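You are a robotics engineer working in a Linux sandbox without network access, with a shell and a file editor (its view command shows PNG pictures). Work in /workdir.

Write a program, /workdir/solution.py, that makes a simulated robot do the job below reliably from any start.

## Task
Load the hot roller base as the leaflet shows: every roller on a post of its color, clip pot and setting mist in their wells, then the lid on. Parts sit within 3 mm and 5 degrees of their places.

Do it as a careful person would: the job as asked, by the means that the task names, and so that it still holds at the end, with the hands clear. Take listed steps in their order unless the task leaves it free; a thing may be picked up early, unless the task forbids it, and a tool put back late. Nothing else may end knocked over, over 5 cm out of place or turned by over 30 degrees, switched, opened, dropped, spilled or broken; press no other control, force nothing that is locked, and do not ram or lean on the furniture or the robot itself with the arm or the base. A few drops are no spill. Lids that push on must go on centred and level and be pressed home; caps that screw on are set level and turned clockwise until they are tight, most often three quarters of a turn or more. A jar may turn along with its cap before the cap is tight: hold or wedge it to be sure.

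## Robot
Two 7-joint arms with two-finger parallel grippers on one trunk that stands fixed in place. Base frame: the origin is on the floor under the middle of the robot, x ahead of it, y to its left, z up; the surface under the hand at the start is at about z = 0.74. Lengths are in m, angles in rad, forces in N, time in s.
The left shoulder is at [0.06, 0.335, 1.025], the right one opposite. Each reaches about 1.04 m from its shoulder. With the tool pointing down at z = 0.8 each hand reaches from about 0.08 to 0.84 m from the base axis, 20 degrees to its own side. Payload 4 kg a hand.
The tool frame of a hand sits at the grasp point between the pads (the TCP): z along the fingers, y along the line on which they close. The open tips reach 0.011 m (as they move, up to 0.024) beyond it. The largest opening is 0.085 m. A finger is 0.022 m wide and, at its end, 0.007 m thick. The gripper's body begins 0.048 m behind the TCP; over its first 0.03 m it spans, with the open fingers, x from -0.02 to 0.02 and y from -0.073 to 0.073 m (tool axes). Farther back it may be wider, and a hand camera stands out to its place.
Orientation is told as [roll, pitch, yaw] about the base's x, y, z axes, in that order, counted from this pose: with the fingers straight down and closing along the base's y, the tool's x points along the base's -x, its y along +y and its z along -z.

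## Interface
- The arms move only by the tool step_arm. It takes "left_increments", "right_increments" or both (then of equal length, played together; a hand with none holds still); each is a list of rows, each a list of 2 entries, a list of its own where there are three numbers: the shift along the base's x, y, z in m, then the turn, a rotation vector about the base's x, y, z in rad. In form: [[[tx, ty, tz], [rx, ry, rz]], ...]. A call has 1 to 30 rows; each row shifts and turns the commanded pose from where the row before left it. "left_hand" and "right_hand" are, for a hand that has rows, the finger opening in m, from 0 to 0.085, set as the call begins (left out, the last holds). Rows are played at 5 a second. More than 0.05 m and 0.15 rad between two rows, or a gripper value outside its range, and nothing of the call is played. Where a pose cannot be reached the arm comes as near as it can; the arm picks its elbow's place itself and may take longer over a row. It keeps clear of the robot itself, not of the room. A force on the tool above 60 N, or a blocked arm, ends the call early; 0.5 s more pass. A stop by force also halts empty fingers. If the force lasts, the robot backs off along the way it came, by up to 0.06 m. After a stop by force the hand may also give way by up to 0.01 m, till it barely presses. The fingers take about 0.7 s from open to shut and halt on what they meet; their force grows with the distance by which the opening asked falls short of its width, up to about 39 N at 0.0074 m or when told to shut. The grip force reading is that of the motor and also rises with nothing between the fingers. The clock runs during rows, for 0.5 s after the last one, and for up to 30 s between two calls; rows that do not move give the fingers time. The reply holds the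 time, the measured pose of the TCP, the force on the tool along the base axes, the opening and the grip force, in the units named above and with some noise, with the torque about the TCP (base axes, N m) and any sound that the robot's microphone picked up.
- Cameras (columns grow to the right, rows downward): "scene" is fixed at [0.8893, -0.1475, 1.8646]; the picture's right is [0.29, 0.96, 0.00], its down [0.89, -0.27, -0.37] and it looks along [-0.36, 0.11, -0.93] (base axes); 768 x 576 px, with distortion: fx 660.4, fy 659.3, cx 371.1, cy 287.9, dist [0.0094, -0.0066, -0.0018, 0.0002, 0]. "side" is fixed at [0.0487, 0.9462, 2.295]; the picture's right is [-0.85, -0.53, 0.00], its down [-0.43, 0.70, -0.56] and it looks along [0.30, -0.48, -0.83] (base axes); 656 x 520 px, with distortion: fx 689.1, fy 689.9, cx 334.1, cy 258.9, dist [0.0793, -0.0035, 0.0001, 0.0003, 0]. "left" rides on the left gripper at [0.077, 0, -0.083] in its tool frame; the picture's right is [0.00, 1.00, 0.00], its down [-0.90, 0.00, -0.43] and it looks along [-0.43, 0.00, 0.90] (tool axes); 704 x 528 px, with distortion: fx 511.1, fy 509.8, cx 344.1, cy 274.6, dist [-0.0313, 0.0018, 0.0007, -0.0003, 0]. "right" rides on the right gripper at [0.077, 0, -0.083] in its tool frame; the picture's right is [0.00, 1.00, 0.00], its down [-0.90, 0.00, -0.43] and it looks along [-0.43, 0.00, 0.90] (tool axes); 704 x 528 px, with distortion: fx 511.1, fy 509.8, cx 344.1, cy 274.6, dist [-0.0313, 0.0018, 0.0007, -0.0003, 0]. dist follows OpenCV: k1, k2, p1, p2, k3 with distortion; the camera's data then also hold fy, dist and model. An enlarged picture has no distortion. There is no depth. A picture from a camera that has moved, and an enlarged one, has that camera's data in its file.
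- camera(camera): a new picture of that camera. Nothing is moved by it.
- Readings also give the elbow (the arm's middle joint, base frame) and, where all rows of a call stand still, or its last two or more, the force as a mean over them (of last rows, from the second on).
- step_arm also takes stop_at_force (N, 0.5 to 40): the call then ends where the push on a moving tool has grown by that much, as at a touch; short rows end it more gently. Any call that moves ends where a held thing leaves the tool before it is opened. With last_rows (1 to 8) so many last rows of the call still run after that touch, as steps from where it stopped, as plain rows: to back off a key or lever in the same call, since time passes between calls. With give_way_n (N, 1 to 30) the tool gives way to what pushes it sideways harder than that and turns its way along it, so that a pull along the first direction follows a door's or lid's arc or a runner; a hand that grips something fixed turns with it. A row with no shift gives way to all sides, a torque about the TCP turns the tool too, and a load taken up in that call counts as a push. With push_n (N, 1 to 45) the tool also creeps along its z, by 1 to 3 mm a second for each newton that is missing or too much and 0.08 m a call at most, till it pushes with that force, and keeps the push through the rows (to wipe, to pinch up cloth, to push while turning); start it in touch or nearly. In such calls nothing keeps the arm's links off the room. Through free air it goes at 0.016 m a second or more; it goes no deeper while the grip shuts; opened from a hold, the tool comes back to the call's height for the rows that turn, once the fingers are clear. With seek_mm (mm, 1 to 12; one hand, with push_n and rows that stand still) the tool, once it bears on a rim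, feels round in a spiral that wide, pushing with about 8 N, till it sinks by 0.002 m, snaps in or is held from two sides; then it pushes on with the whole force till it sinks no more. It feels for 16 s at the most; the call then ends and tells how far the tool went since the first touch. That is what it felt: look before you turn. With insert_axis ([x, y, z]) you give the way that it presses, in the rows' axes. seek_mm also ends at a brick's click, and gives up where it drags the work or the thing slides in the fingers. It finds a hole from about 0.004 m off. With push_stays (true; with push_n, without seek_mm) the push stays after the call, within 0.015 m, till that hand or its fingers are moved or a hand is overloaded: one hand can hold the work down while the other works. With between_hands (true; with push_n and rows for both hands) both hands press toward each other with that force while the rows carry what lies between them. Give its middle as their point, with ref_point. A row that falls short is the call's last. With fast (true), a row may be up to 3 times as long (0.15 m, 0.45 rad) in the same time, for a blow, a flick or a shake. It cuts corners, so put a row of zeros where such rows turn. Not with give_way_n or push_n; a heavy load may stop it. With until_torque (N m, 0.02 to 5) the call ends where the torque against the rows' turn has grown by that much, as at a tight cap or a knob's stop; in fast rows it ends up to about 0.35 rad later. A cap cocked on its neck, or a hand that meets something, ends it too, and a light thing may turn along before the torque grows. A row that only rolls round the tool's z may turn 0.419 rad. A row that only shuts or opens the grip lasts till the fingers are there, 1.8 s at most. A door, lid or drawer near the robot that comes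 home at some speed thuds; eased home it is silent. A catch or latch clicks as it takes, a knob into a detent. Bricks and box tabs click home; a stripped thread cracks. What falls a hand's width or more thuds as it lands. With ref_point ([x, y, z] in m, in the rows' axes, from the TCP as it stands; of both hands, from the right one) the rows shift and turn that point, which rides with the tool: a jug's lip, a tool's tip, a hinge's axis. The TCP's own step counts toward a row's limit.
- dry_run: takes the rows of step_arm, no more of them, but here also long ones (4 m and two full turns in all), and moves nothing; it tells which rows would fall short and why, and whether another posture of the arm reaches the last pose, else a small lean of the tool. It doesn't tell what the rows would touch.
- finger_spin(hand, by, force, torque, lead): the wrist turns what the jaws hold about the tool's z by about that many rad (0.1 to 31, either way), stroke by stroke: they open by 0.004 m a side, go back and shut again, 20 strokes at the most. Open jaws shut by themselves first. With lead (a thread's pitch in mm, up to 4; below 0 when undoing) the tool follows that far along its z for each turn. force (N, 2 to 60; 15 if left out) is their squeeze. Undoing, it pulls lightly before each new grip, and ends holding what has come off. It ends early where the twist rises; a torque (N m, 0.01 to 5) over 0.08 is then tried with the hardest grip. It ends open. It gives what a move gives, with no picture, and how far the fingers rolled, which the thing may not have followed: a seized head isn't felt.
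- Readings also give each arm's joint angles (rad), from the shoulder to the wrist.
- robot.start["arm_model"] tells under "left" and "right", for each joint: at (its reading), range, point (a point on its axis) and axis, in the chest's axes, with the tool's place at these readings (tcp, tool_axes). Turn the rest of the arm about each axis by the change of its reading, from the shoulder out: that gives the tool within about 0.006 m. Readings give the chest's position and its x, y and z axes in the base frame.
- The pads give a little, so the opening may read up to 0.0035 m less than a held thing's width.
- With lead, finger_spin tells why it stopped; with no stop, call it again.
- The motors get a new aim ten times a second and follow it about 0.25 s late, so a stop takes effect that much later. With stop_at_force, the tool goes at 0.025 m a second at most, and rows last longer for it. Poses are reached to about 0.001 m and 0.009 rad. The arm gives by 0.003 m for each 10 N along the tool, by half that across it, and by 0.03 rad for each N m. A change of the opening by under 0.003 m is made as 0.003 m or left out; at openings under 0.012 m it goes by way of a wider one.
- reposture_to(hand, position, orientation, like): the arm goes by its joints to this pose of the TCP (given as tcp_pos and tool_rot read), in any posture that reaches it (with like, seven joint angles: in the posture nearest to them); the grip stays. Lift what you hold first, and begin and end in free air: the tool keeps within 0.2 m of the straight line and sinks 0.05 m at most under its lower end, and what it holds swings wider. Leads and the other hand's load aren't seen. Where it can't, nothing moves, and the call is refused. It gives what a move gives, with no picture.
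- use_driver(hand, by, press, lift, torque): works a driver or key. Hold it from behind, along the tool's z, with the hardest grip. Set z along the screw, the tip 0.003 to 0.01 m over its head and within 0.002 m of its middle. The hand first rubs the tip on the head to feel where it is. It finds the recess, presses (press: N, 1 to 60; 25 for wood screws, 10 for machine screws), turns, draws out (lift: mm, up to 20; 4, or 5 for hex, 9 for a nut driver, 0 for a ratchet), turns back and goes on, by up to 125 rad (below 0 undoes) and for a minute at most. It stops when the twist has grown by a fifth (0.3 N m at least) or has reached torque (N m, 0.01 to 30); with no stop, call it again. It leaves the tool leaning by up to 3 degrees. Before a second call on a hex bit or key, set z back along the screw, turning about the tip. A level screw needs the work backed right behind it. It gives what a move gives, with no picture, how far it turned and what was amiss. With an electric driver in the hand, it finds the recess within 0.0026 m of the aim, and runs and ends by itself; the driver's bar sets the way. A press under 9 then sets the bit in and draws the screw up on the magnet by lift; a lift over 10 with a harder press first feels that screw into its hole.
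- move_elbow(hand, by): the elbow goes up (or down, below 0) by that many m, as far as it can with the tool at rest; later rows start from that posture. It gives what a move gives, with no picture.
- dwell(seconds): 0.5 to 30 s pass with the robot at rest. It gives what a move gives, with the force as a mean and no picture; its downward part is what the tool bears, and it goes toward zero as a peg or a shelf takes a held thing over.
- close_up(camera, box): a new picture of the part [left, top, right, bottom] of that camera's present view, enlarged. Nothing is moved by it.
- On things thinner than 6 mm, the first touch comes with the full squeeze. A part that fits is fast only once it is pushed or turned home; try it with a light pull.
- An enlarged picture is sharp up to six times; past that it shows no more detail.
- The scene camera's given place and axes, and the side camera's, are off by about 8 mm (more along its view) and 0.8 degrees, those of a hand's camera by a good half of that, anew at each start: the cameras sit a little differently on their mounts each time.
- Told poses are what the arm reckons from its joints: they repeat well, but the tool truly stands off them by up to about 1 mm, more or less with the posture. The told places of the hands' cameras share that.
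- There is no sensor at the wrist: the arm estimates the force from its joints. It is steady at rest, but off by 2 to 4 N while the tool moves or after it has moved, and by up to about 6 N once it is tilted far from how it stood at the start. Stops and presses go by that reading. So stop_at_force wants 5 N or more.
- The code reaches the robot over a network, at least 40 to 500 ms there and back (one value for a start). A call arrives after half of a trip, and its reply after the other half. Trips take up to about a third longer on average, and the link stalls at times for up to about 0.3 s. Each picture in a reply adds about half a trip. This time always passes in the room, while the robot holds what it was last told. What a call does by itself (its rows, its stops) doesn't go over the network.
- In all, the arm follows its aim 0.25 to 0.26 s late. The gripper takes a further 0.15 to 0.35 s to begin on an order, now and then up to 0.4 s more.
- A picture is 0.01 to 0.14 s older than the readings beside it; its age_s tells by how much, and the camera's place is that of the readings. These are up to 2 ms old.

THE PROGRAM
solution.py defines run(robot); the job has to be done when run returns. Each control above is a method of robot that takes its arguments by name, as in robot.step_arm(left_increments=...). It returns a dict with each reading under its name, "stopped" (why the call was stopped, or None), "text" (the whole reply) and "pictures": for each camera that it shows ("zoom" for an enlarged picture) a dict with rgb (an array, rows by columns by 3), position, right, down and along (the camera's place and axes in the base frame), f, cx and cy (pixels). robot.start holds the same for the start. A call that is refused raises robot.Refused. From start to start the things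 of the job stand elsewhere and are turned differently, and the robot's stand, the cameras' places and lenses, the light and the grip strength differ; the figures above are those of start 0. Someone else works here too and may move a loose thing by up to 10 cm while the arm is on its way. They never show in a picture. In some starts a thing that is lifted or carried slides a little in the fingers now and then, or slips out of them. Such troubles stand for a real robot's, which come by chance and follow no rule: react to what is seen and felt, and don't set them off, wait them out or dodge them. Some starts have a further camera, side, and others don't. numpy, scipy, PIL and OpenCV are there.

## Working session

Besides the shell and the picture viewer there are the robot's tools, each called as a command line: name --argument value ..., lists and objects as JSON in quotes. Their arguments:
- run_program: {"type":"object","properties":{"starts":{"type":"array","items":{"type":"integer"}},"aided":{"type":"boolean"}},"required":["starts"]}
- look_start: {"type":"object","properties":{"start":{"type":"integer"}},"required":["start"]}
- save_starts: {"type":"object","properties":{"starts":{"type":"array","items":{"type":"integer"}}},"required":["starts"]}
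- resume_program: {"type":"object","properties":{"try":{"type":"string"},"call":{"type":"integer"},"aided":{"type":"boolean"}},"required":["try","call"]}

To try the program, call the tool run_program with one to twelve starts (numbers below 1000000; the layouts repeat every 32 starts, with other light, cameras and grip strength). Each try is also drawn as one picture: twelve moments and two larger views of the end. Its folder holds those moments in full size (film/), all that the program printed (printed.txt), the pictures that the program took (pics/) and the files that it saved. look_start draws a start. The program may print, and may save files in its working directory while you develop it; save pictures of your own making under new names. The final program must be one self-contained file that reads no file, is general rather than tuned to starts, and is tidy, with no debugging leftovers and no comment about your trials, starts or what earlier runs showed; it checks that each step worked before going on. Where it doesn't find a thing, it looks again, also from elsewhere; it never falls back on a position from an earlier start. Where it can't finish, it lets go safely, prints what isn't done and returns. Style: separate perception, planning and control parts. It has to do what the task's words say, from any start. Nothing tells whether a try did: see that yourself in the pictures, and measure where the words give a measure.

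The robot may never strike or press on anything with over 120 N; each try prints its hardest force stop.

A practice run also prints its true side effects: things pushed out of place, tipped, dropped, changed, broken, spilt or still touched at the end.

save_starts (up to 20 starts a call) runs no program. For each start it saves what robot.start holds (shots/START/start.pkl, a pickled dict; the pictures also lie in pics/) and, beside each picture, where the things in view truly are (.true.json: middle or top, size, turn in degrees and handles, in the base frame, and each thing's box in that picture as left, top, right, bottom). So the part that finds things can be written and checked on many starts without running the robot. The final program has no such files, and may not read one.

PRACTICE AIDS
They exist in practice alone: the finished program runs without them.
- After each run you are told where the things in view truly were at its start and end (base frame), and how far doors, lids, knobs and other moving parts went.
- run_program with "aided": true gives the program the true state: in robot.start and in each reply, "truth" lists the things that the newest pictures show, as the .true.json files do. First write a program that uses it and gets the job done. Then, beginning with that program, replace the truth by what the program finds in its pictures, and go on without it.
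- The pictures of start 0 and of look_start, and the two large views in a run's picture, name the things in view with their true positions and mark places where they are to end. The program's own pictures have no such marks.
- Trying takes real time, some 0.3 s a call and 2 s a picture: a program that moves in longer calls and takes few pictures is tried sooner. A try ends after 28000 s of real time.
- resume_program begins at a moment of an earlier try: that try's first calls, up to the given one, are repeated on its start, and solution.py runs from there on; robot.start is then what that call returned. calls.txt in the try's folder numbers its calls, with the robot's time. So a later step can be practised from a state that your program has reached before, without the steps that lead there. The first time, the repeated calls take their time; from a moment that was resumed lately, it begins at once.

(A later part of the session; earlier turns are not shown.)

```bash
cd /workdir; ls; md5sum solution.py /tmp/solution_v4.py; wc -l solution.py; ls runs 2>/dev/null | tail -30
```

```text
build.sh
dev
pics
runs
shots
solution.py
src
start0
449d980d606cdf3c7705455d3798174c  solution.py
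449d980d606cdf3c7705455d3798174c  /tmp/solution_v4.py
2409 solution.py
027_start203
027_start204
027_start205
027_start206
027_start207
027_start208
027_start209
028_start210
028_start211
028_start212
028_start213
028_start214
028_start215
028_start216
028_start217
028_start218
028_start219
028_start220
028_start221
029_start219
030_start222
030_start223
030_start224
030_start225
030_start226
030_start227
030_start228
030_start229
030_start230
030_start231
```

```bash
cd /workdir; cat dev/judge.py | head -80; ls runs/030_start223; cat runs/030_start223/printed.txt | tail -30; cat runs/030_start230/printed.txt | tail -30; cat dev/show.py
```

```text
import sys; sys.path.insert(0,'/workdir/dev')
from lib import *
# base x y yaw | 4 large, 4 medium, 4 small, pot, mist (x y) | lid x y yaw ; mm and degrees
R={200:"607 179 174|656 119 545 130 601 124 712 112 550 185 663 174 607 179 719 167 613 234 556 240 669 228 724 221 490 157 497 228|605 178 174",
201:"630 24 -91|685 23 688 135 684 -33 686 78 632 136 631 80 629 -33 630 25 575 25 577 138 576 81 574 -31 662 -90 592 -89|630 23 -91",
202:"525 15 161|454 -19 507 -37 613 -74 560 -56 631 -21 525 14 578 -3 471 33 490 86 596 50 542 67 649 31 407 20 429 86|523 15 -19",
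203:"519 98 -133|560 60 598 101 521 19 637 141 558 138 481 56 597 179 519 98 480 135 557 217 440 95 518 176 466 -9 416 40|519 97 47",
204:"565 25 179|508 -29 676 -33 563 -30 620 -32 564 25 509 26 621 23 677 22 510 82 678 77 566 79 622 79 451 -7 452 64|564 25 178",
205:"599 -144 -172|551 -207 662 -191 607 -199 718 -183 710 -129 599 -144 544 -152 655 -137 647 -82 536 -98 591 -90 703 -74 492 -193 483 -124|599 -142 8",
206:"606 2 23|482 9 637 74 534 31 585 52 504 -42 658 23 607 2 554 -20 577 -71 628 -49 524 -93 680 -27 697 78 725 13|607 2 -157",
207:"557 -141 6|551 -87 440 -98 607 -82 495 -93 502 -147 557 -142 445 -153 613 -136 451 -208 619 -191 507 -202 563 -197 666 -96 672 -165|557 -141 -174",
208:"610 -5 -161|734 -21 628 -57 681 -39 575 -76 664 13 557 -23 717 31 610 -5 699 83 593 47 645 66 539 29 514 -73 491 -8|610 -5 -161",
209:"620 72 -89|675 73 673 129 672 185 676 17 621 16 618 128 617 184 620 72 561 182 565 70 566 15 563 126 657 -39 587 -42|619 72 -89"}
kinds=[LARGE]*4+[MEDIUM]*4+[SMALL]*4+[POT,MIST]
for s,t in R.items():
    b,p,l=(np.array(x.split(),float) for x in t.split('|')); p=p.reshape(-1,2)
    base=Pose.level([*b[:2]/1000,0],deg(b[2]))
    sl=[min((x for x in SLOTS if x.kind is k),key=lambda x:np.linalg.norm(base.apply(x.mouth)[:2]*1000-q)) for k,q in zip(kinds,p)]
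    def res(x): return (Pose.level([*(b[:2]+x[:2])/1000,0],deg(b[2]+x[2])).apply([q.mouth for q in sl])[:,:2]*1000-p).ravel()
    x=least_squares(res,np.zeros(3),bounds=(-.5,.5)).x
    print(s,'slots',len(set(sl)),'worst part %.1f mm'%np.linalg.norm(res(x).reshape(-1,2),axis=1).max(),'lid %.1f mm'%np.linalg.norm(l[:2]-b[:2]-x[:2]),'(plain %.1f)'%np.linalg.norm(l[:2]-b[:2]),'%.0f deg'%wrap(l[2]-b[2],0,180))
calls.txt
film
film.png
pics
printed.txt
solution.py
the clip pot: it does not go in; trying again
The base is loaded and the lid is on.
the clip pot: it does not go in; trying again
the setting mist: it does not go in; trying again
The base is loaded and the lid is on.
import sys; sys.path.insert(0,'/workdir/dev')
from lib import *
ims=[]; run=None; S=0.7; cols=3
for a in sys.argv[1:]:
    if a.startswith('s='): S=float(a[2:])
    elif a.startswith('c='): cols=int(a[2:])
    elif '_' in a: run=a; M=picmap(a)
    else:
        im=cv2.imread(M[int(a)]); cv2.putText(im,f'{run}:{a}',(5,22),0,0.8,(0,255,255),2); ims.append(im)
sheet(ims,min(cols,len(ims)),s=S)
```

```bash
cd /workdir; cat src/e_job.py
```

```text
# ======================================================================================
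# The job
# ======================================================================================

TRIES = 12
TOUCH_FORCE = 8.0
SEATING_FORCE = 14.0
HOVER = 0.06
STAND_OFF = 0.05
OVERVIEW = 0.40
LID_LEEWAYS = (0.002, 0.002, 0.0027)    # how far off centre the lid may sit, each time that it is put on
# A fit or a plan that has nothing to go on raises one of the last three.
SETBACKS = (Setback, ValueError, IndexError, cv2.error)


class Job:
    def __init__(self, robot):
        self.arms = [Arm(robot, side) for side in ("left", "right")]
        self.arm = self.arms[0]  # the one that is at work; the other is parked
        self.scene = Scene()
        self.load = None         # what that arm carries
        self.mishap = None       # where a part was lost, or would not go in
        self.tried = []          # tool poses that have been tried for the part that is due
        self.misses = 0          # how often a part has missed its slot
        self.lid_is_on = False

    def run(self):
        self.prepare()
        for _ in range(3):
            for kind in KINDS:
                while self.scene.open_slots(kind):
                    self.persist(f"the {kind.name}", self.put_in, kind)
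            self.persist("the check of the load", self.inspect_base)
            if len(self.scene.filled) == len(SLOTS):
                self.persist("the lid", self.put_lid_on)
                return
        raise Stuck("the parts do not stay in the base")

    def persist(self, name, step, *arguments):
        """Do a step, starting it afresh after each setback."""
        for _ in range(TRIES):
            try:
                return step(*arguments)
            except SETBACKS as setback:
                print(f"{name}: {setback}; trying again")
                self.free_hand()
        raise Stuck(f"{name} did not work out")

    def left_to_do(self):
        counts = [(len(self.scene.open_slots(kind)), kind.name) for kind in KINDS]
        return [f"{count} x {name}" for count, name in counts if count] + ([] if self.lid_is_on else ["lid"])

    # ---- getting about ----------------------------------------------------------------

    def clear_height(self, *goals):
        """A height of the tool at which it, and what it carries, passes over everything."""
        hanging = [0.03]
        if self.arm.gripped:
            hanging += [tool.p[2] - self.load.hull(tool)[:, 2].min() for tool in (self.arm.pose, *goals)]
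        return self.scene.table + TALLEST + HEADROOM + max(hanging)

    def go(self, goal, opening=None):
        """Take the tool to a pose by way of free air: straight where that is safe for the joints."""
        arm = self.arm
        near = np.linalg.norm(goal.p - arm.pose.p) < 0.15 and goal.angle_to(arm.pose) < deg(12)
        holds_lid = self.load and self.load.kind is None
        if holds_lid or not arm.wound_up and (near or arm.reach.goes_straight(arm.pose, goal)):
            with suppress(OutOfReach):
                arm.travel(goal, self.clear_height(goal), opening)
                if not arm.wound_up or holds_lid or goal.p[2] > self.scene.table + SWING_HEIGHT:
                    return
        self.swing(goal)
        arm.travel(goal, self.clear_height(goal), opening)

    def swing(self, goal):
        """Go up, and by the joints to above the goal."""
        height = self.scene.table + SWING_HEIGHT
        with suppress(OutOfReach):
            self.arm.rise(self.clear_height())
            self.arm.rise(height)
        self.arm.swing_to(self.arm.reach.over(goal, max(height, goal.p[2])))

    def park(self):
        self.swing(parking(self.arm.reach, self.scene.table))

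    def use(self, arm):
        if self.arm is not arm:
            self.park()
        self.arm = arm

    def both_arms(self):
        """The arm that is at work, then the other."""
        return sorted(self.arms, key=lambda arm: arm is not self.arm)

    def look(self):
        view = self.arm.look()
        if self.arm.gripped:
            kind, pose = self.load.kind, view.tool @ self.load.hold
            view.hide(handle_hull(pose, 0.002) if kind is None else part_hull(kind, pose, 0.001))
        return view

    def look_from(self, pose):
        with suppress(OutOfReach):
            self.go(pose, None if self.load else FULL_OPENING)
        return self.look()

    def look_at(self, target, distance=OVERVIEW, heading=None):
        return self.look_from(plan_look(self.arm.reach, target, distance, heading))

    def look_round(self, target, distance):
        """Views of the target from several sides; none if no arm gets round it."""
        for arm in self.both_arms():
            poses = plan_views(arm.reach, self.scene, target, distance)
            if poses:
                self.use(arm)
                return [self.look_from(pose) for pose in poses]
        return []

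    def close_on(self, kind, pose, width):
        """Grip what stands between the fingers, and lift it clear."""
        self.arm.grip(width)
        self.load = Load(kind, self.arm.pose.inverse() @ pose, pose)
        self.arm.rise(self.clear_height(), step=0.025)

    def put_down(self, tool):
        """Lower the load until it rests, about at this pose of the tool, and let go of it."""
        self.go(tool.shifted(UP * 0.02))
        self.arm.feel_to(tool.shifted(-UP * 0.008), TOUCH_FORCE)
        self.let_go()

    def let_go(self):
        self.arm.ease_off()
        self.arm.release(self.arm.gripped + ROOM_TO_LEAVE)
        self.load = None

    def free_hand(self):
        """Put back what the hand still holds, and lift the hand clear."""
        arm, load = self.arm, self.load
        if load and load.kind:
            self.mishap = arm.pose.p
        try:
            if arm.gripped:
                self.put_down(load.origin @ load.hold.inverse())
                if load.kind:
                    self.scene.things.append(Thing(load.kind, load.origin))
        except Setback as setback:
            print(f"putting it back: {setback}")
        try:
            if self.load:
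                self.load = None
                arm.release(arm.gap + SQUEEZE + ROOM_TO_LEAVE)
            arm.rise(self.clear_height())
        except Setback as setback:
            print(f"lifting the hand: {setback}")

    # ---- finding things ---------------------------------------------------------------

    def prepare(self):
        """Clear the view, set up both cameras on the base, and find the lid and the loose parts."""
        scene = self.scene
        for arm in self.arms:
            self.arm = arm
            self.persist("parking", self.park)
        self.persist("setting up the right camera", self.calibrate, self.arms[1])
        with suppress(*SETBACKS):
            self.search_lid()
        self.persist("setting up the left camera", self.calibrate, self.arms[0])
        self.persist("the survey", self.survey)
        laid_out = [*scene.base.apply(block(BASE_HALF, 0, 0)), *(thing.pose.p for thing in scene.things)]
        scene.back = max(point[0] for point in laid_out)

    def search_base(self, free_tilt=False):
        """Find the base, wherever it stands, and measure it from above."""
        scene = self.scene
        level = scene.table + DECK_HEIGHT
        places = sorted(search_places(self.arm.reach, level), key=lambda place: abs(place[1]) + abs(place[0] - 0.6))
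        for place in ([] if scene.base is None else [scene.base.p]) + places:
            for _ in range(3):
                view = self.look_at(place)
                if free_tilt:
                    self.arm.gains = white_balance([view.picture])
                    view = self.arm.view_of(view.picture)
                fit = find_base(view, scene, free_tilt)
                if fit is None:
                    break
                if np.linalg.norm((fit.pose.p - place)[:2]) < 0.07:
                    scene.base = Pose.level([*fit.pose.p[:2], level], fit.pose.yaw)
                    return
                place = fit.pose.at_height(level).p
        raise Setback("the base is not to be seen")

    def calibrate(self, arm):
        """Learn how the camera really sits on the hand, from the base seen from several sides."""
        self.use(arm)
        scene, arm.mount = self.scene, np.zeros(6)
        self.search_base(free_tilt=True)
        views = [self.look_from(pose) for pose in plan_calibration(arm.reach, scene.base.p)]
        arm.gains = white_balance([view.picture for view in views])
        views = [arm.view_of(view.picture) for view in views]
        found = [(view, find_base(view, scene, free_tilt=True)) for view in views]
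        found = [(view, fit.pose) for view, fit in found if fit and fit.hits.sum() > 150]
        if len(found) < 3:
            raise Setback("too few views show the base")
        mount, base, error = solve_mount(*zip(*found))
        if error > 1.5:
            raise Setback("the views of the base disagree")
        arm.mount, scene.base = mount, base

    def take_note(self, view):
        note_things(self.scene, view)
        self.scene.clutter = np.vstack([self.scene.clutter, find_clutter(view, self.scene.table)])

    def sweep(self, *first):
        """Look over the table, place by place, noting what stands there. Yields each view."""
        scene = self.scene
        for arm in self.both_arms():
            for place in [*first, *search_places(arm.reach, scene.table + LARGE.height)]:
                self.use(arm)
                view = self.look_at(place)
                self.take_note(view)
                yield view
            first = ()

    def survey(self):
        for _ in self.sweep():
            if not any(map(self.scene.missing, KINDS)):
                return

    def search_parts(self, near, enough):
        """Look for the parts that are missing, standing or fallen, until enough have been found."""
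        scene, examined = self.scene, []
        for view in self.sweep(near):
            for kind in filter(scene.missing, KINDS):
                places = [place for place in find_patches(view, scene, kind)
                          if not any(kind is other and np.linalg.norm(place - seen) < 0.03 for other, seen in examined)]
                for place in sorted(places, key=lambda place: np.linalg.norm(place - near))[:3]:
                    if scene.missing(kind) and not enough():
                        examined.append((kind, place))
                        self.examine(self.look_round(place, 0.29), kind, place)
            if enough():
                return

    def examine(self, views, kind, place):
        """Add the part that the views show near a place to the scene, if there is one."""
        for view in views:
            note_things(self.scene, view)
        thing = locate_part(views, self.scene, kind, place) if views else None
        if thing:
            self.scene.things.append(thing)

    def follow_base(self, view):
        """Update the base from a view. Returns whether it stands about where it was."""
        fit = track_base(view, self.scene, self.scene.base, 0.003)
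        if fit.support() < 0.5 or fit.hits.sum() < 30:
            return False
        self.scene.base = fit.pose
        return True

    def inspect_base(self):
        """See from several sides which slots are filled, and whether anything lies between them."""
        scene = self.scene
        views = self.look_round(scene.base.p + UP * POST_HEIGHT, 0.31)
        if not any([self.follow_base(view) for view in views]):
            self.search_base()
            raise Setback("the base has been moved")
        for slot in SLOTS:
            votes = [slot_is_filled(view, scene.base, slot) for view in views]
            if votes.count(True) > votes.count(False):
                scene.filled.add(slot)
            elif votes.count(False) > votes.count(True):
                scene.filled.discard(slot)
        scene.things += find_on_deck(views, scene)
        for kind, view in product(KINDS, views):
            for place in find_patches(view, scene, kind)[:3]:
                if scene.on_base(place):
                    self.examine(views, kind, place)

    # ---- parts that have fallen -------------------------------------------------------

    def put_in_order(self, kind):
        """After a mishap find every part and stand it up; see to it that one of this kind is at hand."""
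        scene, searches = self.scene, 0
        for _ in range(16):
            if self.mishap is not None:
                near = np.array([*self.mishap[:2], scene.table + LARGE.radius])
                if scene.on_base(near, 0.08):
                    self.inspect_base()
                if any(map(scene.missing, KINDS)):
                    self.search_parts(near, lambda: not any(map(scene.missing, KINDS)))
                self.mishap = None
            elif scene.strays():
                self.rescue(max(scene.strays(), key=lambda thing: thing.middle[2]))
            elif scene.open_slots(kind) and not scene.loose(kind):
                self.search_parts(scene.base.p, lambda: scene.loose(kind))
                if not scene.loose(kind):
                    searches += 1
                    if searches == 3:
                        raise Stuck(f"a {kind.name} is not to be found")
                    self.mishap = scene.base.p
            else:
                return
        raise Setback("the fallen parts will not stand")

    def rescue(self, thing):
        """Pick up an awkward part and put it down on a bare spot, upright if this grip allows it."""
        scene = self.scene
        self.mishap = thing.middle
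        try:
            arm, thing, plan, spots = self.choose_rescue(thing, self.look_for_room())
            self.use(arm)
            self.tried.append(plan.tool)
            self.reach_for_fallen(thing, plan)
        finally:
            scene.things = scene.without(thing).things
        self.close_on(thing.kind, thing.pose, plan.width)
        plan = plan_set_down(arm.reach, scene, self.load, spots)
        if plan is None:
            raise Setback("there is no room to put a fallen part down")
        self.mishap = self.load.hull(plan.tool).mean(0)
        self.put_down(plan.tool)
        self.tried.clear()
        arm.rise(self.clear_height(), step=0.02)

    def look_for_room(self):
        """Bare spots along the near side of the table."""
        scene, bare = self.scene, []
        for pose in plan_room_views(self.arm.reach, scene.table):
            view = self.look_from(pose)
            self.take_note(view)
            bare += list(find_bare_spots(view, scene.table + TRAY_FLOOR))
        return bare

    def choose_rescue(self, thing, bare):
        """The arm, the part, the grasp and the spots: for the part itself, or else for a neighbour in the way."""
        scene, arms = self.scene, self.both_arms()
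        near = [other for other in scene.without(thing).things if np.linalg.norm(other.middle - thing.middle) < 0.09]
        near.sort(key=lambda other: np.linalg.norm(other.middle - thing.middle))
        for part, least_clearance in [(thing, -0.001), (thing, -0.004), *((other, -0.001) for other in near)]:
            away = [spot for spot in bare if part is thing or np.linalg.norm(spot - thing.middle) > 0.12]
            spots = choose_spots([arm.reach for arm in arms], scene, part.kind, away)
            for arm in arms:
                plan = plan_rescue(arm.reach, scene, part, spots, self.tried, least_clearance)
                if plan:
                    return arm, part, plan, spots
        raise Setback("the hand cannot get at a part")

    def reach_for_fallen(self, thing, plan):
        """Lower the open fingers round a fallen part."""
        arm = self.arm
        room = np.clip(ROOM_TO_LEAVE + 2 * (plan.clearance - 0.001), 0.004, ROOM_TO_TAKE)
        self.go(plan.tool.shifted(way_out(plan.tool) * APPROACH + UP * 0.04), plan.width + room)
        shift = follow_fallen(self.look(), self.scene, thing)
        if shift is None:
            raise Setback("a fallen part has rolled on")
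        thing.pose, tool = thing.pose.shifted(shift), plan.tool.shifted(shift)
        before = tool.shifted(way_out(tool) * APPROACH)
        blocked = arm.feel_to(before, TOUCH_FORCE) and arm.pose.p[2] > before.p[2] + 0.003
        if not blocked and arm.feel_to(tool, TOUCH_FORCE):
            # The fingers may come to rest on the tray's rim and still reach down to the part's middle.
            blocked = arm.pose.p[2] > tool.p[2] + 0.008
            arm.ease_off()
        if blocked:
            raise Setback("the fingers met something on the way down")

    # ---- rollers, pot and mist --------------------------------------------------------

    def put_in(self, kind):
        """Put one part of this kind into one of its slots."""
        scene = self.scene
        self.put_in_order(kind)
        if scene.open_slots(kind):
            slot = scene.next_slot(kind)
            self.fetch(slot)
            self.insert(slot)
        self.tried.clear()

    def choose(self, slot):
        """The arm, the part and the grasp that suit the slot best."""
        scene = self.scene
        for arm in self.both_arms():
            plans = [(thing, plan_fetch(arm.reach, scene, thing, slot, self.tried)) for thing in scene.loose(slot.kind)]
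            plans = [(thing, plan) for thing, plan in plans if plan and plan.clearance > -0.002]
            if plans:
                return (arm, *max(plans, key=lambda item: item[1].merit))
        if scene.loose(slot.kind):
            self.rescue(scene.loose(slot.kind)[0])
        raise Setback("none was to be had where it stood")

    def fetch(self, slot):
        """Take a part for the slot, after a close look at it and at what stands round it."""
        scene, kind, unseen = self.scene, slot.kind, []
        opening = 2 * kind.radius + ROOM_TO_TAKE
        for _ in range(8):
            arm, thing, plan = self.choose(slot)
            self.use(arm)
            top = thing.pose.p
            self.go(plan.tool.shifted(UP * (HOVER + kind.grip)), opening)
            if thing not in note_things(scene, self.look()):
                self.tried.append(plan.tool)
                unseen.append(thing)
                if unseen.count(thing) > 2:
                    scene.things = scene.without(thing).things
                continue
            tool = plan.tool.shifted(thing.pose.p - top)
            clearance = Obstacles(scene, thing).clearance(tool.apply(hand_points(opening)))
            if np.linalg.norm(thing.pose.p - top) < 0.008 and clearance > min(plan.clearance - 0.001, 0.003):
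                self.tried.append(tool)
                if self.reach_for(thing, tool):
                    break
        else:
            raise Setback("it is not where it was seen")
        scene.things.remove(thing)
        self.mishap = thing.middle
        self.close_on(kind, thing.pose, 2 * kind.radius)
        self.mishap = None
        self.measure_hold(track_held)

    def reach_for(self, thing, tool):
        """Lower the open fingers round an upright part. Returns whether it is still there."""
        arm, kind = self.arm, thing.kind
        arm.move(tool.shifted(UP * (kind.grip + 0.032)), step=0.02)
        top = track_top(self.look(), kind, thing.pose.p, 0.002)
        if top is None or np.linalg.norm(top - thing.pose.p) > 0.003:
            return False
        if arm.feel_to(tool, TOUCH_FORCE) and arm.pose.p[2] > tool.p[2] + 0.003:
            raise Setback("the fingers met something on the way down")
        fit = track_held_top(self.look(), kind, thing.pose)
        if fit.support(0) < 0.5 or np.linalg.norm((fit.pose.p - thing.pose.p)[:2]) > 0.005:
            return False
        thing.pose = Pose(fit.pose.p)
        return True

    def measure_hold(self, track):
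        view = self.arm.look()
        fit = track(view, self.load.kind, view.tool @ self.load.hold)
        if fit.support(0) < 0.5:
            raise Setback("it does not sit in the fingers as it should")
        self.load.hold = view.tool.inverse() @ fit.pose

    def measure_hold_aside(self, side):
        """Measure the hold beside the base, where no ring of its own colour lies behind the part."""
        arm, base = self.arm, self.scene.base
        place = base.apply([0.06 * side, 0.12 * np.sign(base.local(arm.reach.shoulder)[1]), 0])
        self.go(arm.reach.nearest(Pose([*place[:2], self.clear_height()], arm.pose.R)))
        self.measure_hold(track_held)

    def sight_slot(self, slot):
        """Bring the held part up to its slot and see that both are as thought. Returns the heading."""
        arm, scene, kind = self.arm, self.scene, slot.kind
        base_confirmed = hold_confirmed = False
        for _ in range(6):
            hold, seat = self.load.hold, scene.base.apply(slot.seat)
            plan = plan_upright(arm.reach, Obstacles(scene, slot), kind, hold, seat, ROOM_TO_LEAVE, self.tried)
            if plan is None or plan.clearance < -0.002:
                raise Setback("the hand has no room at its place")
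            heading = tool_angles(plan.tool.R)[0]
            stand_off = turn(UP * heading) @ [-STAND_OFF, 0, carrying_height(scene.table, kind) - seat[2]]
            view = self.look_from(arm.reach.nearest(plan.tool.shifted(stand_off)))
            if not (self.follow_base(view) or base_confirmed):
                self.search_base()
                base_confirmed = np.linalg.norm(scene.base.apply(slot.seat) - seat) < 0.003
            elif not hold_confirmed and has_slid(arm.view_of(view.picture), kind, view.tool @ hold):
                self.measure_hold_aside(0)
                change = hold.inverse() @ self.load.hold
                hold_confirmed = np.linalg.norm(change.p) < 0.001 and change.lean < deg(2)
            else:
                return heading
        self.tried.append(plan.tool)
        raise Setback("it will not stay put over its place")

    def lower_into(self, slot, heading, offset):
        """Lower the held part onto its slot. Returns whether it went all the way in."""
        arm, scene, kind = self.arm, self.scene, slot.kind
        seat = scene.base.apply(slot.seat)
        depth = slot.entry + kind.height - slot.seat[2]
        tool = upright_tool(self.load.hold, seat + offset, heading)
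        self.go(tool.shifted(UP * (carrying_height(scene.table, kind) - seat[2])))
        arm.settle(tool.shifted(UP * (depth + 0.007)))
        for force in (TOUCH_FORCE, SEATING_FORCE):
            arm.feel_to(tool.shifted(-UP * 0.004), force)
            # A well shades what stands in it, so there a touch at its full depth tells more than a picture.
            if kind.post or abs(arm.pose.p[2] - tool.p[2]) > 0.002:
                self.measure_hold(track_held_top)
            tool = upright_tool(self.load.hold, seat + offset, heading)
            miss = (arm.pose @ self.load.hold).p - seat
            if np.linalg.norm(miss[:2]) > 0.0045 or miss[2] > depth - 0.004 and arm.force[2] > 4:
                break
            if miss[2] < 0.003:
                return not base_has_moved(self.look(), scene)
        return False

    def insert(self, slot):
        """Put the held part into its slot, let go once it is home, and see that it sits there."""
        arm, scene = self.arm, self.scene
        for attempt in range(4):
            heading = self.sight_slot(slot)
            miss = turn(UP * (heading + self.misses * deg(137))) @ [0.002 * (attempt > 1), 0, 0]
            if self.lower_into(slot, heading, miss):
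                break
            self.misses += 1
            self.tried.append(arm.pose)
            self.measure_hold_aside((-1) ** attempt)
        else:
            raise Setback("it does not go in")
        self.let_go()
        scene.filled.add(slot)
        arm.rise(self.clear_height() + 0.01, step=0.025)
        if slot_is_filled(self.look(), scene.base, slot) is False:
            scene.filled.remove(slot)
            self.mishap = arm.pose.p
            raise Setback("it did not stay in its place")

    # ---- the lid ----------------------------------------------------------------------

    def search_lid(self):
        """Find the lid: level on the table, or however it has come to rest."""
        scene = self.scene
        height = scene.table + LID_HEIGHT
        for arm in self.both_arms():
            self.use(arm)
            for place in ([] if scene.lid is None else [scene.lid.p]) + search_places(arm.reach, height):
                view = self.look_at(place, 0.36)
                fit = find_lid(view, height)
                for guess in [] if fit else find_handles(view, height + 0.03)[:2]:
                    views = self.look_round(guess.p - UP * 0.03, 0.35)
                    fit = views and locate_lid(views, view, guess)
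                    if fit:
                        break
                if fit:
                    scene.lid = fit.pose
                    return
        raise Setback("it is not to be seen")

    def put_lid_on(self):
        scene = self.scene
        if scene.lid is not None:
            self.use(min(self.arms, key=lambda arm: np.linalg.norm(scene.lid.p - arm.reach.shoulder)))
        self.search_lid()
        for leeway in LID_LEEWAYS:
            if not lid_is_home(scene.base, scene.lid, leeway):
                self.fetch_lid()
                self.seat_lid()
            self.measure_lid()
            if lid_is_home(scene.base, scene.lid, leeway):
                self.lid_is_on = True
                return
        raise Setback("it does not sit in its place")

    def fetch_lid(self):
        scene = self.scene
        plans = ((arm, plan_lid(arm.reach, scene)) for arm in self.both_arms())
        arm, plan = next((item for item in plans if item[1]), (None, None))
        if plan is None:
            raise Setback("it is out of reach")
        self.use(arm)
        grip, width = plan
        self.go((scene.lid @ grip).shifted(UP * 0.07), width + 0.02)
        fit = track_lid([self.look()], scene.lid, 0.003)
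        if fit.support(0) < 0.5:
            raise Setback("it is not where it was seen")
        scene.lid = fit.pose
        tool = scene.lid @ grip
        arm.settle(tool.shifted(scene.lid.axis * 0.03))
        if arm.feel_to(tool, TOUCH_FORCE) and arm.pose.p[2] > tool.p[2] + 0.006:
            raise Setback("the fingers met something on the way down")
        self.close_on(None, scene.lid, width)

    def seat_lid(self):
        arm, scene, load = self.arm, self.scene, self.load
        for _ in range(4):
            place = plan_lid_place(arm.reach, scene, load.hold.inverse())
            if place is None:
                raise Setback("the base is out of reach")
            view = self.look_from((place @ load.hold.inverse()).shifted(UP * lid_lift(scene.table, place)))
            if not self.follow_base(view):
                self.search_base()
                continue
            for height in (0.045, 0.02):
                view = arm.look()
                load.hold = view.tool.inverse() @ track_held_lid(view, view.tool @ load.hold).pose
                self.follow_base(view)
                place = min(lid_places(scene.base), key=place.angle_to)
                tool = place @ load.hold.inverse()
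                if arm.feel_to(tool.shifted(UP * height), TOUCH_FORCE) and arm.force[2] > 4:
                    break
                arm.settle(tool.shifted(UP * height), angle=0.004)
            else:
                arm.feel_to(tool.shifted(-UP * 0.004), SEATING_FORCE)
            if arm.pose.p[2] - tool.p[2] < 0.004:
                break
        else:
            raise Setback("it does not go on")
        self.let_go()
        scene.lid = place
        arm.rise(arm.pose.p[2] + 0.06, step=0.02)

    def measure_lid(self):
        scene = self.scene
        fit = track_lid(self.look_round(scene.lid.p - UP * 0.04, 0.35) or [self.look_at(scene.lid.p, 0.30)],
                        scene.lid, 0.003, free_tilt=True)
        scene.lid = fit.pose
        if fit.support(0) < 0.5:
            raise Setback("it is not where it was put")


def run(robot):
    job = Job(robot)
    try:
        job.run()
    except Stuck as reason:
        print(f"Giving up: {reason}.")
    job.free_hand()
    try:
        job.park()
    except Setback as setback:
        print(f"Parking: {setback}.")
    print("Not done: " + ", ".join(job.left_to_do()) if job.left_to_do() else "The base is loaded and the lid is on.")
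```

```bash
cd /workdir; python3 dev/show.py 030_start223 326 328 334 336 347 349 s=0.9 c=2
```

```text
(no output)
```

View /workdir/dev/t.png

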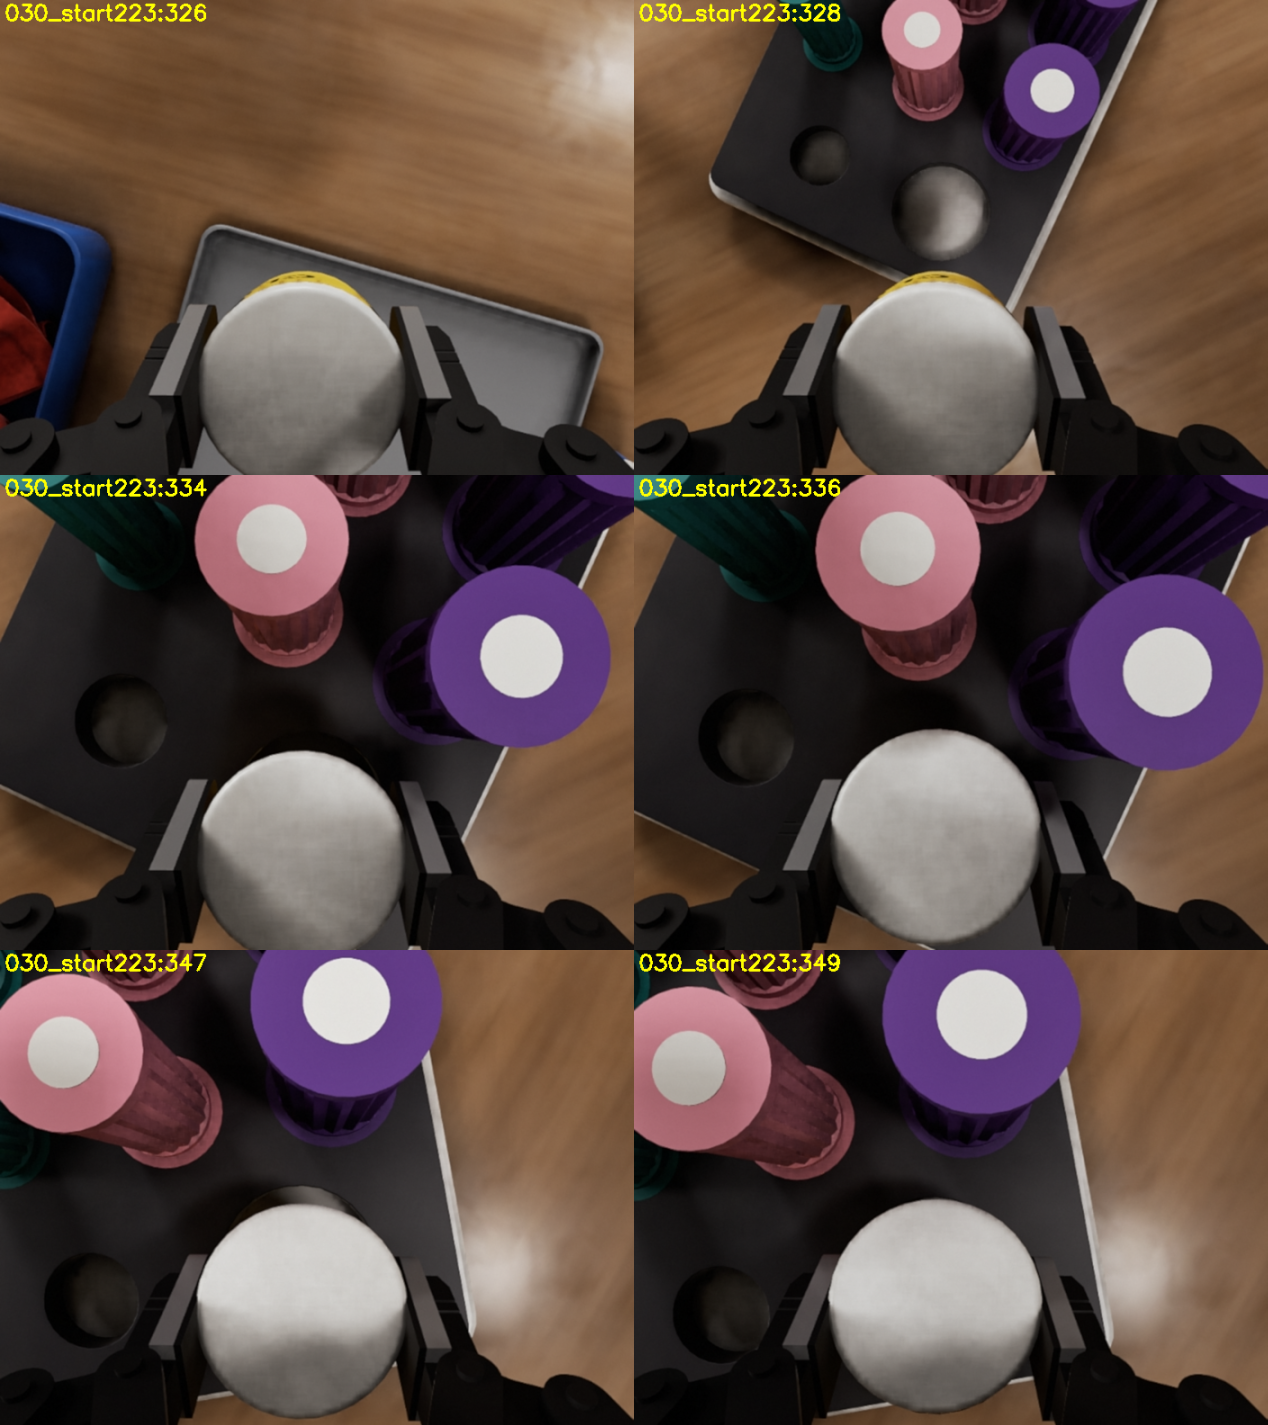

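```bash
cd /workdir; python3 dev/show.py 030_start230 336 338 344 350 352 363 444 446 452 454 465 467 s=0.65 c=3; sed -n 320,342p runs/030_start223/calls.txt | cut -c1-220
```

```text
320 570.9 s step_arm
321 571.5 s camera
322 574.2 s step_arm
323 574.6 s camera
324 577.4 s step_arm
325 579.6 s step_arm
326 580.0 s camera
327 583.9 s step_arm
328 584.3 s camera
329 586.1 s step_arm
330 588.0 s step_arm
331 589.3 s step_arm
332 590.6 s step_arm
333 592.3 s step_arm
334 592.7 s camera
335 594.9 s step_arm
336 595.4 s camera
337 597.4 s step_arm
338 599.1 s step_arm
339 599.5 s camera
340 602.4 s step_arm
341 602.8 s camera
342 604.6 s step_armTraceback (most recent call last):
  File "/workdir/dev/show.py", line 9, in <module>
    im=cv2.imread(M[int(a)]); cv2.putText(im,f'{run}:{a}',(5,22),0,0.8,(0,255,255),2); ims.append(im)
                  ~^^^^^^^^
KeyError: 336
```

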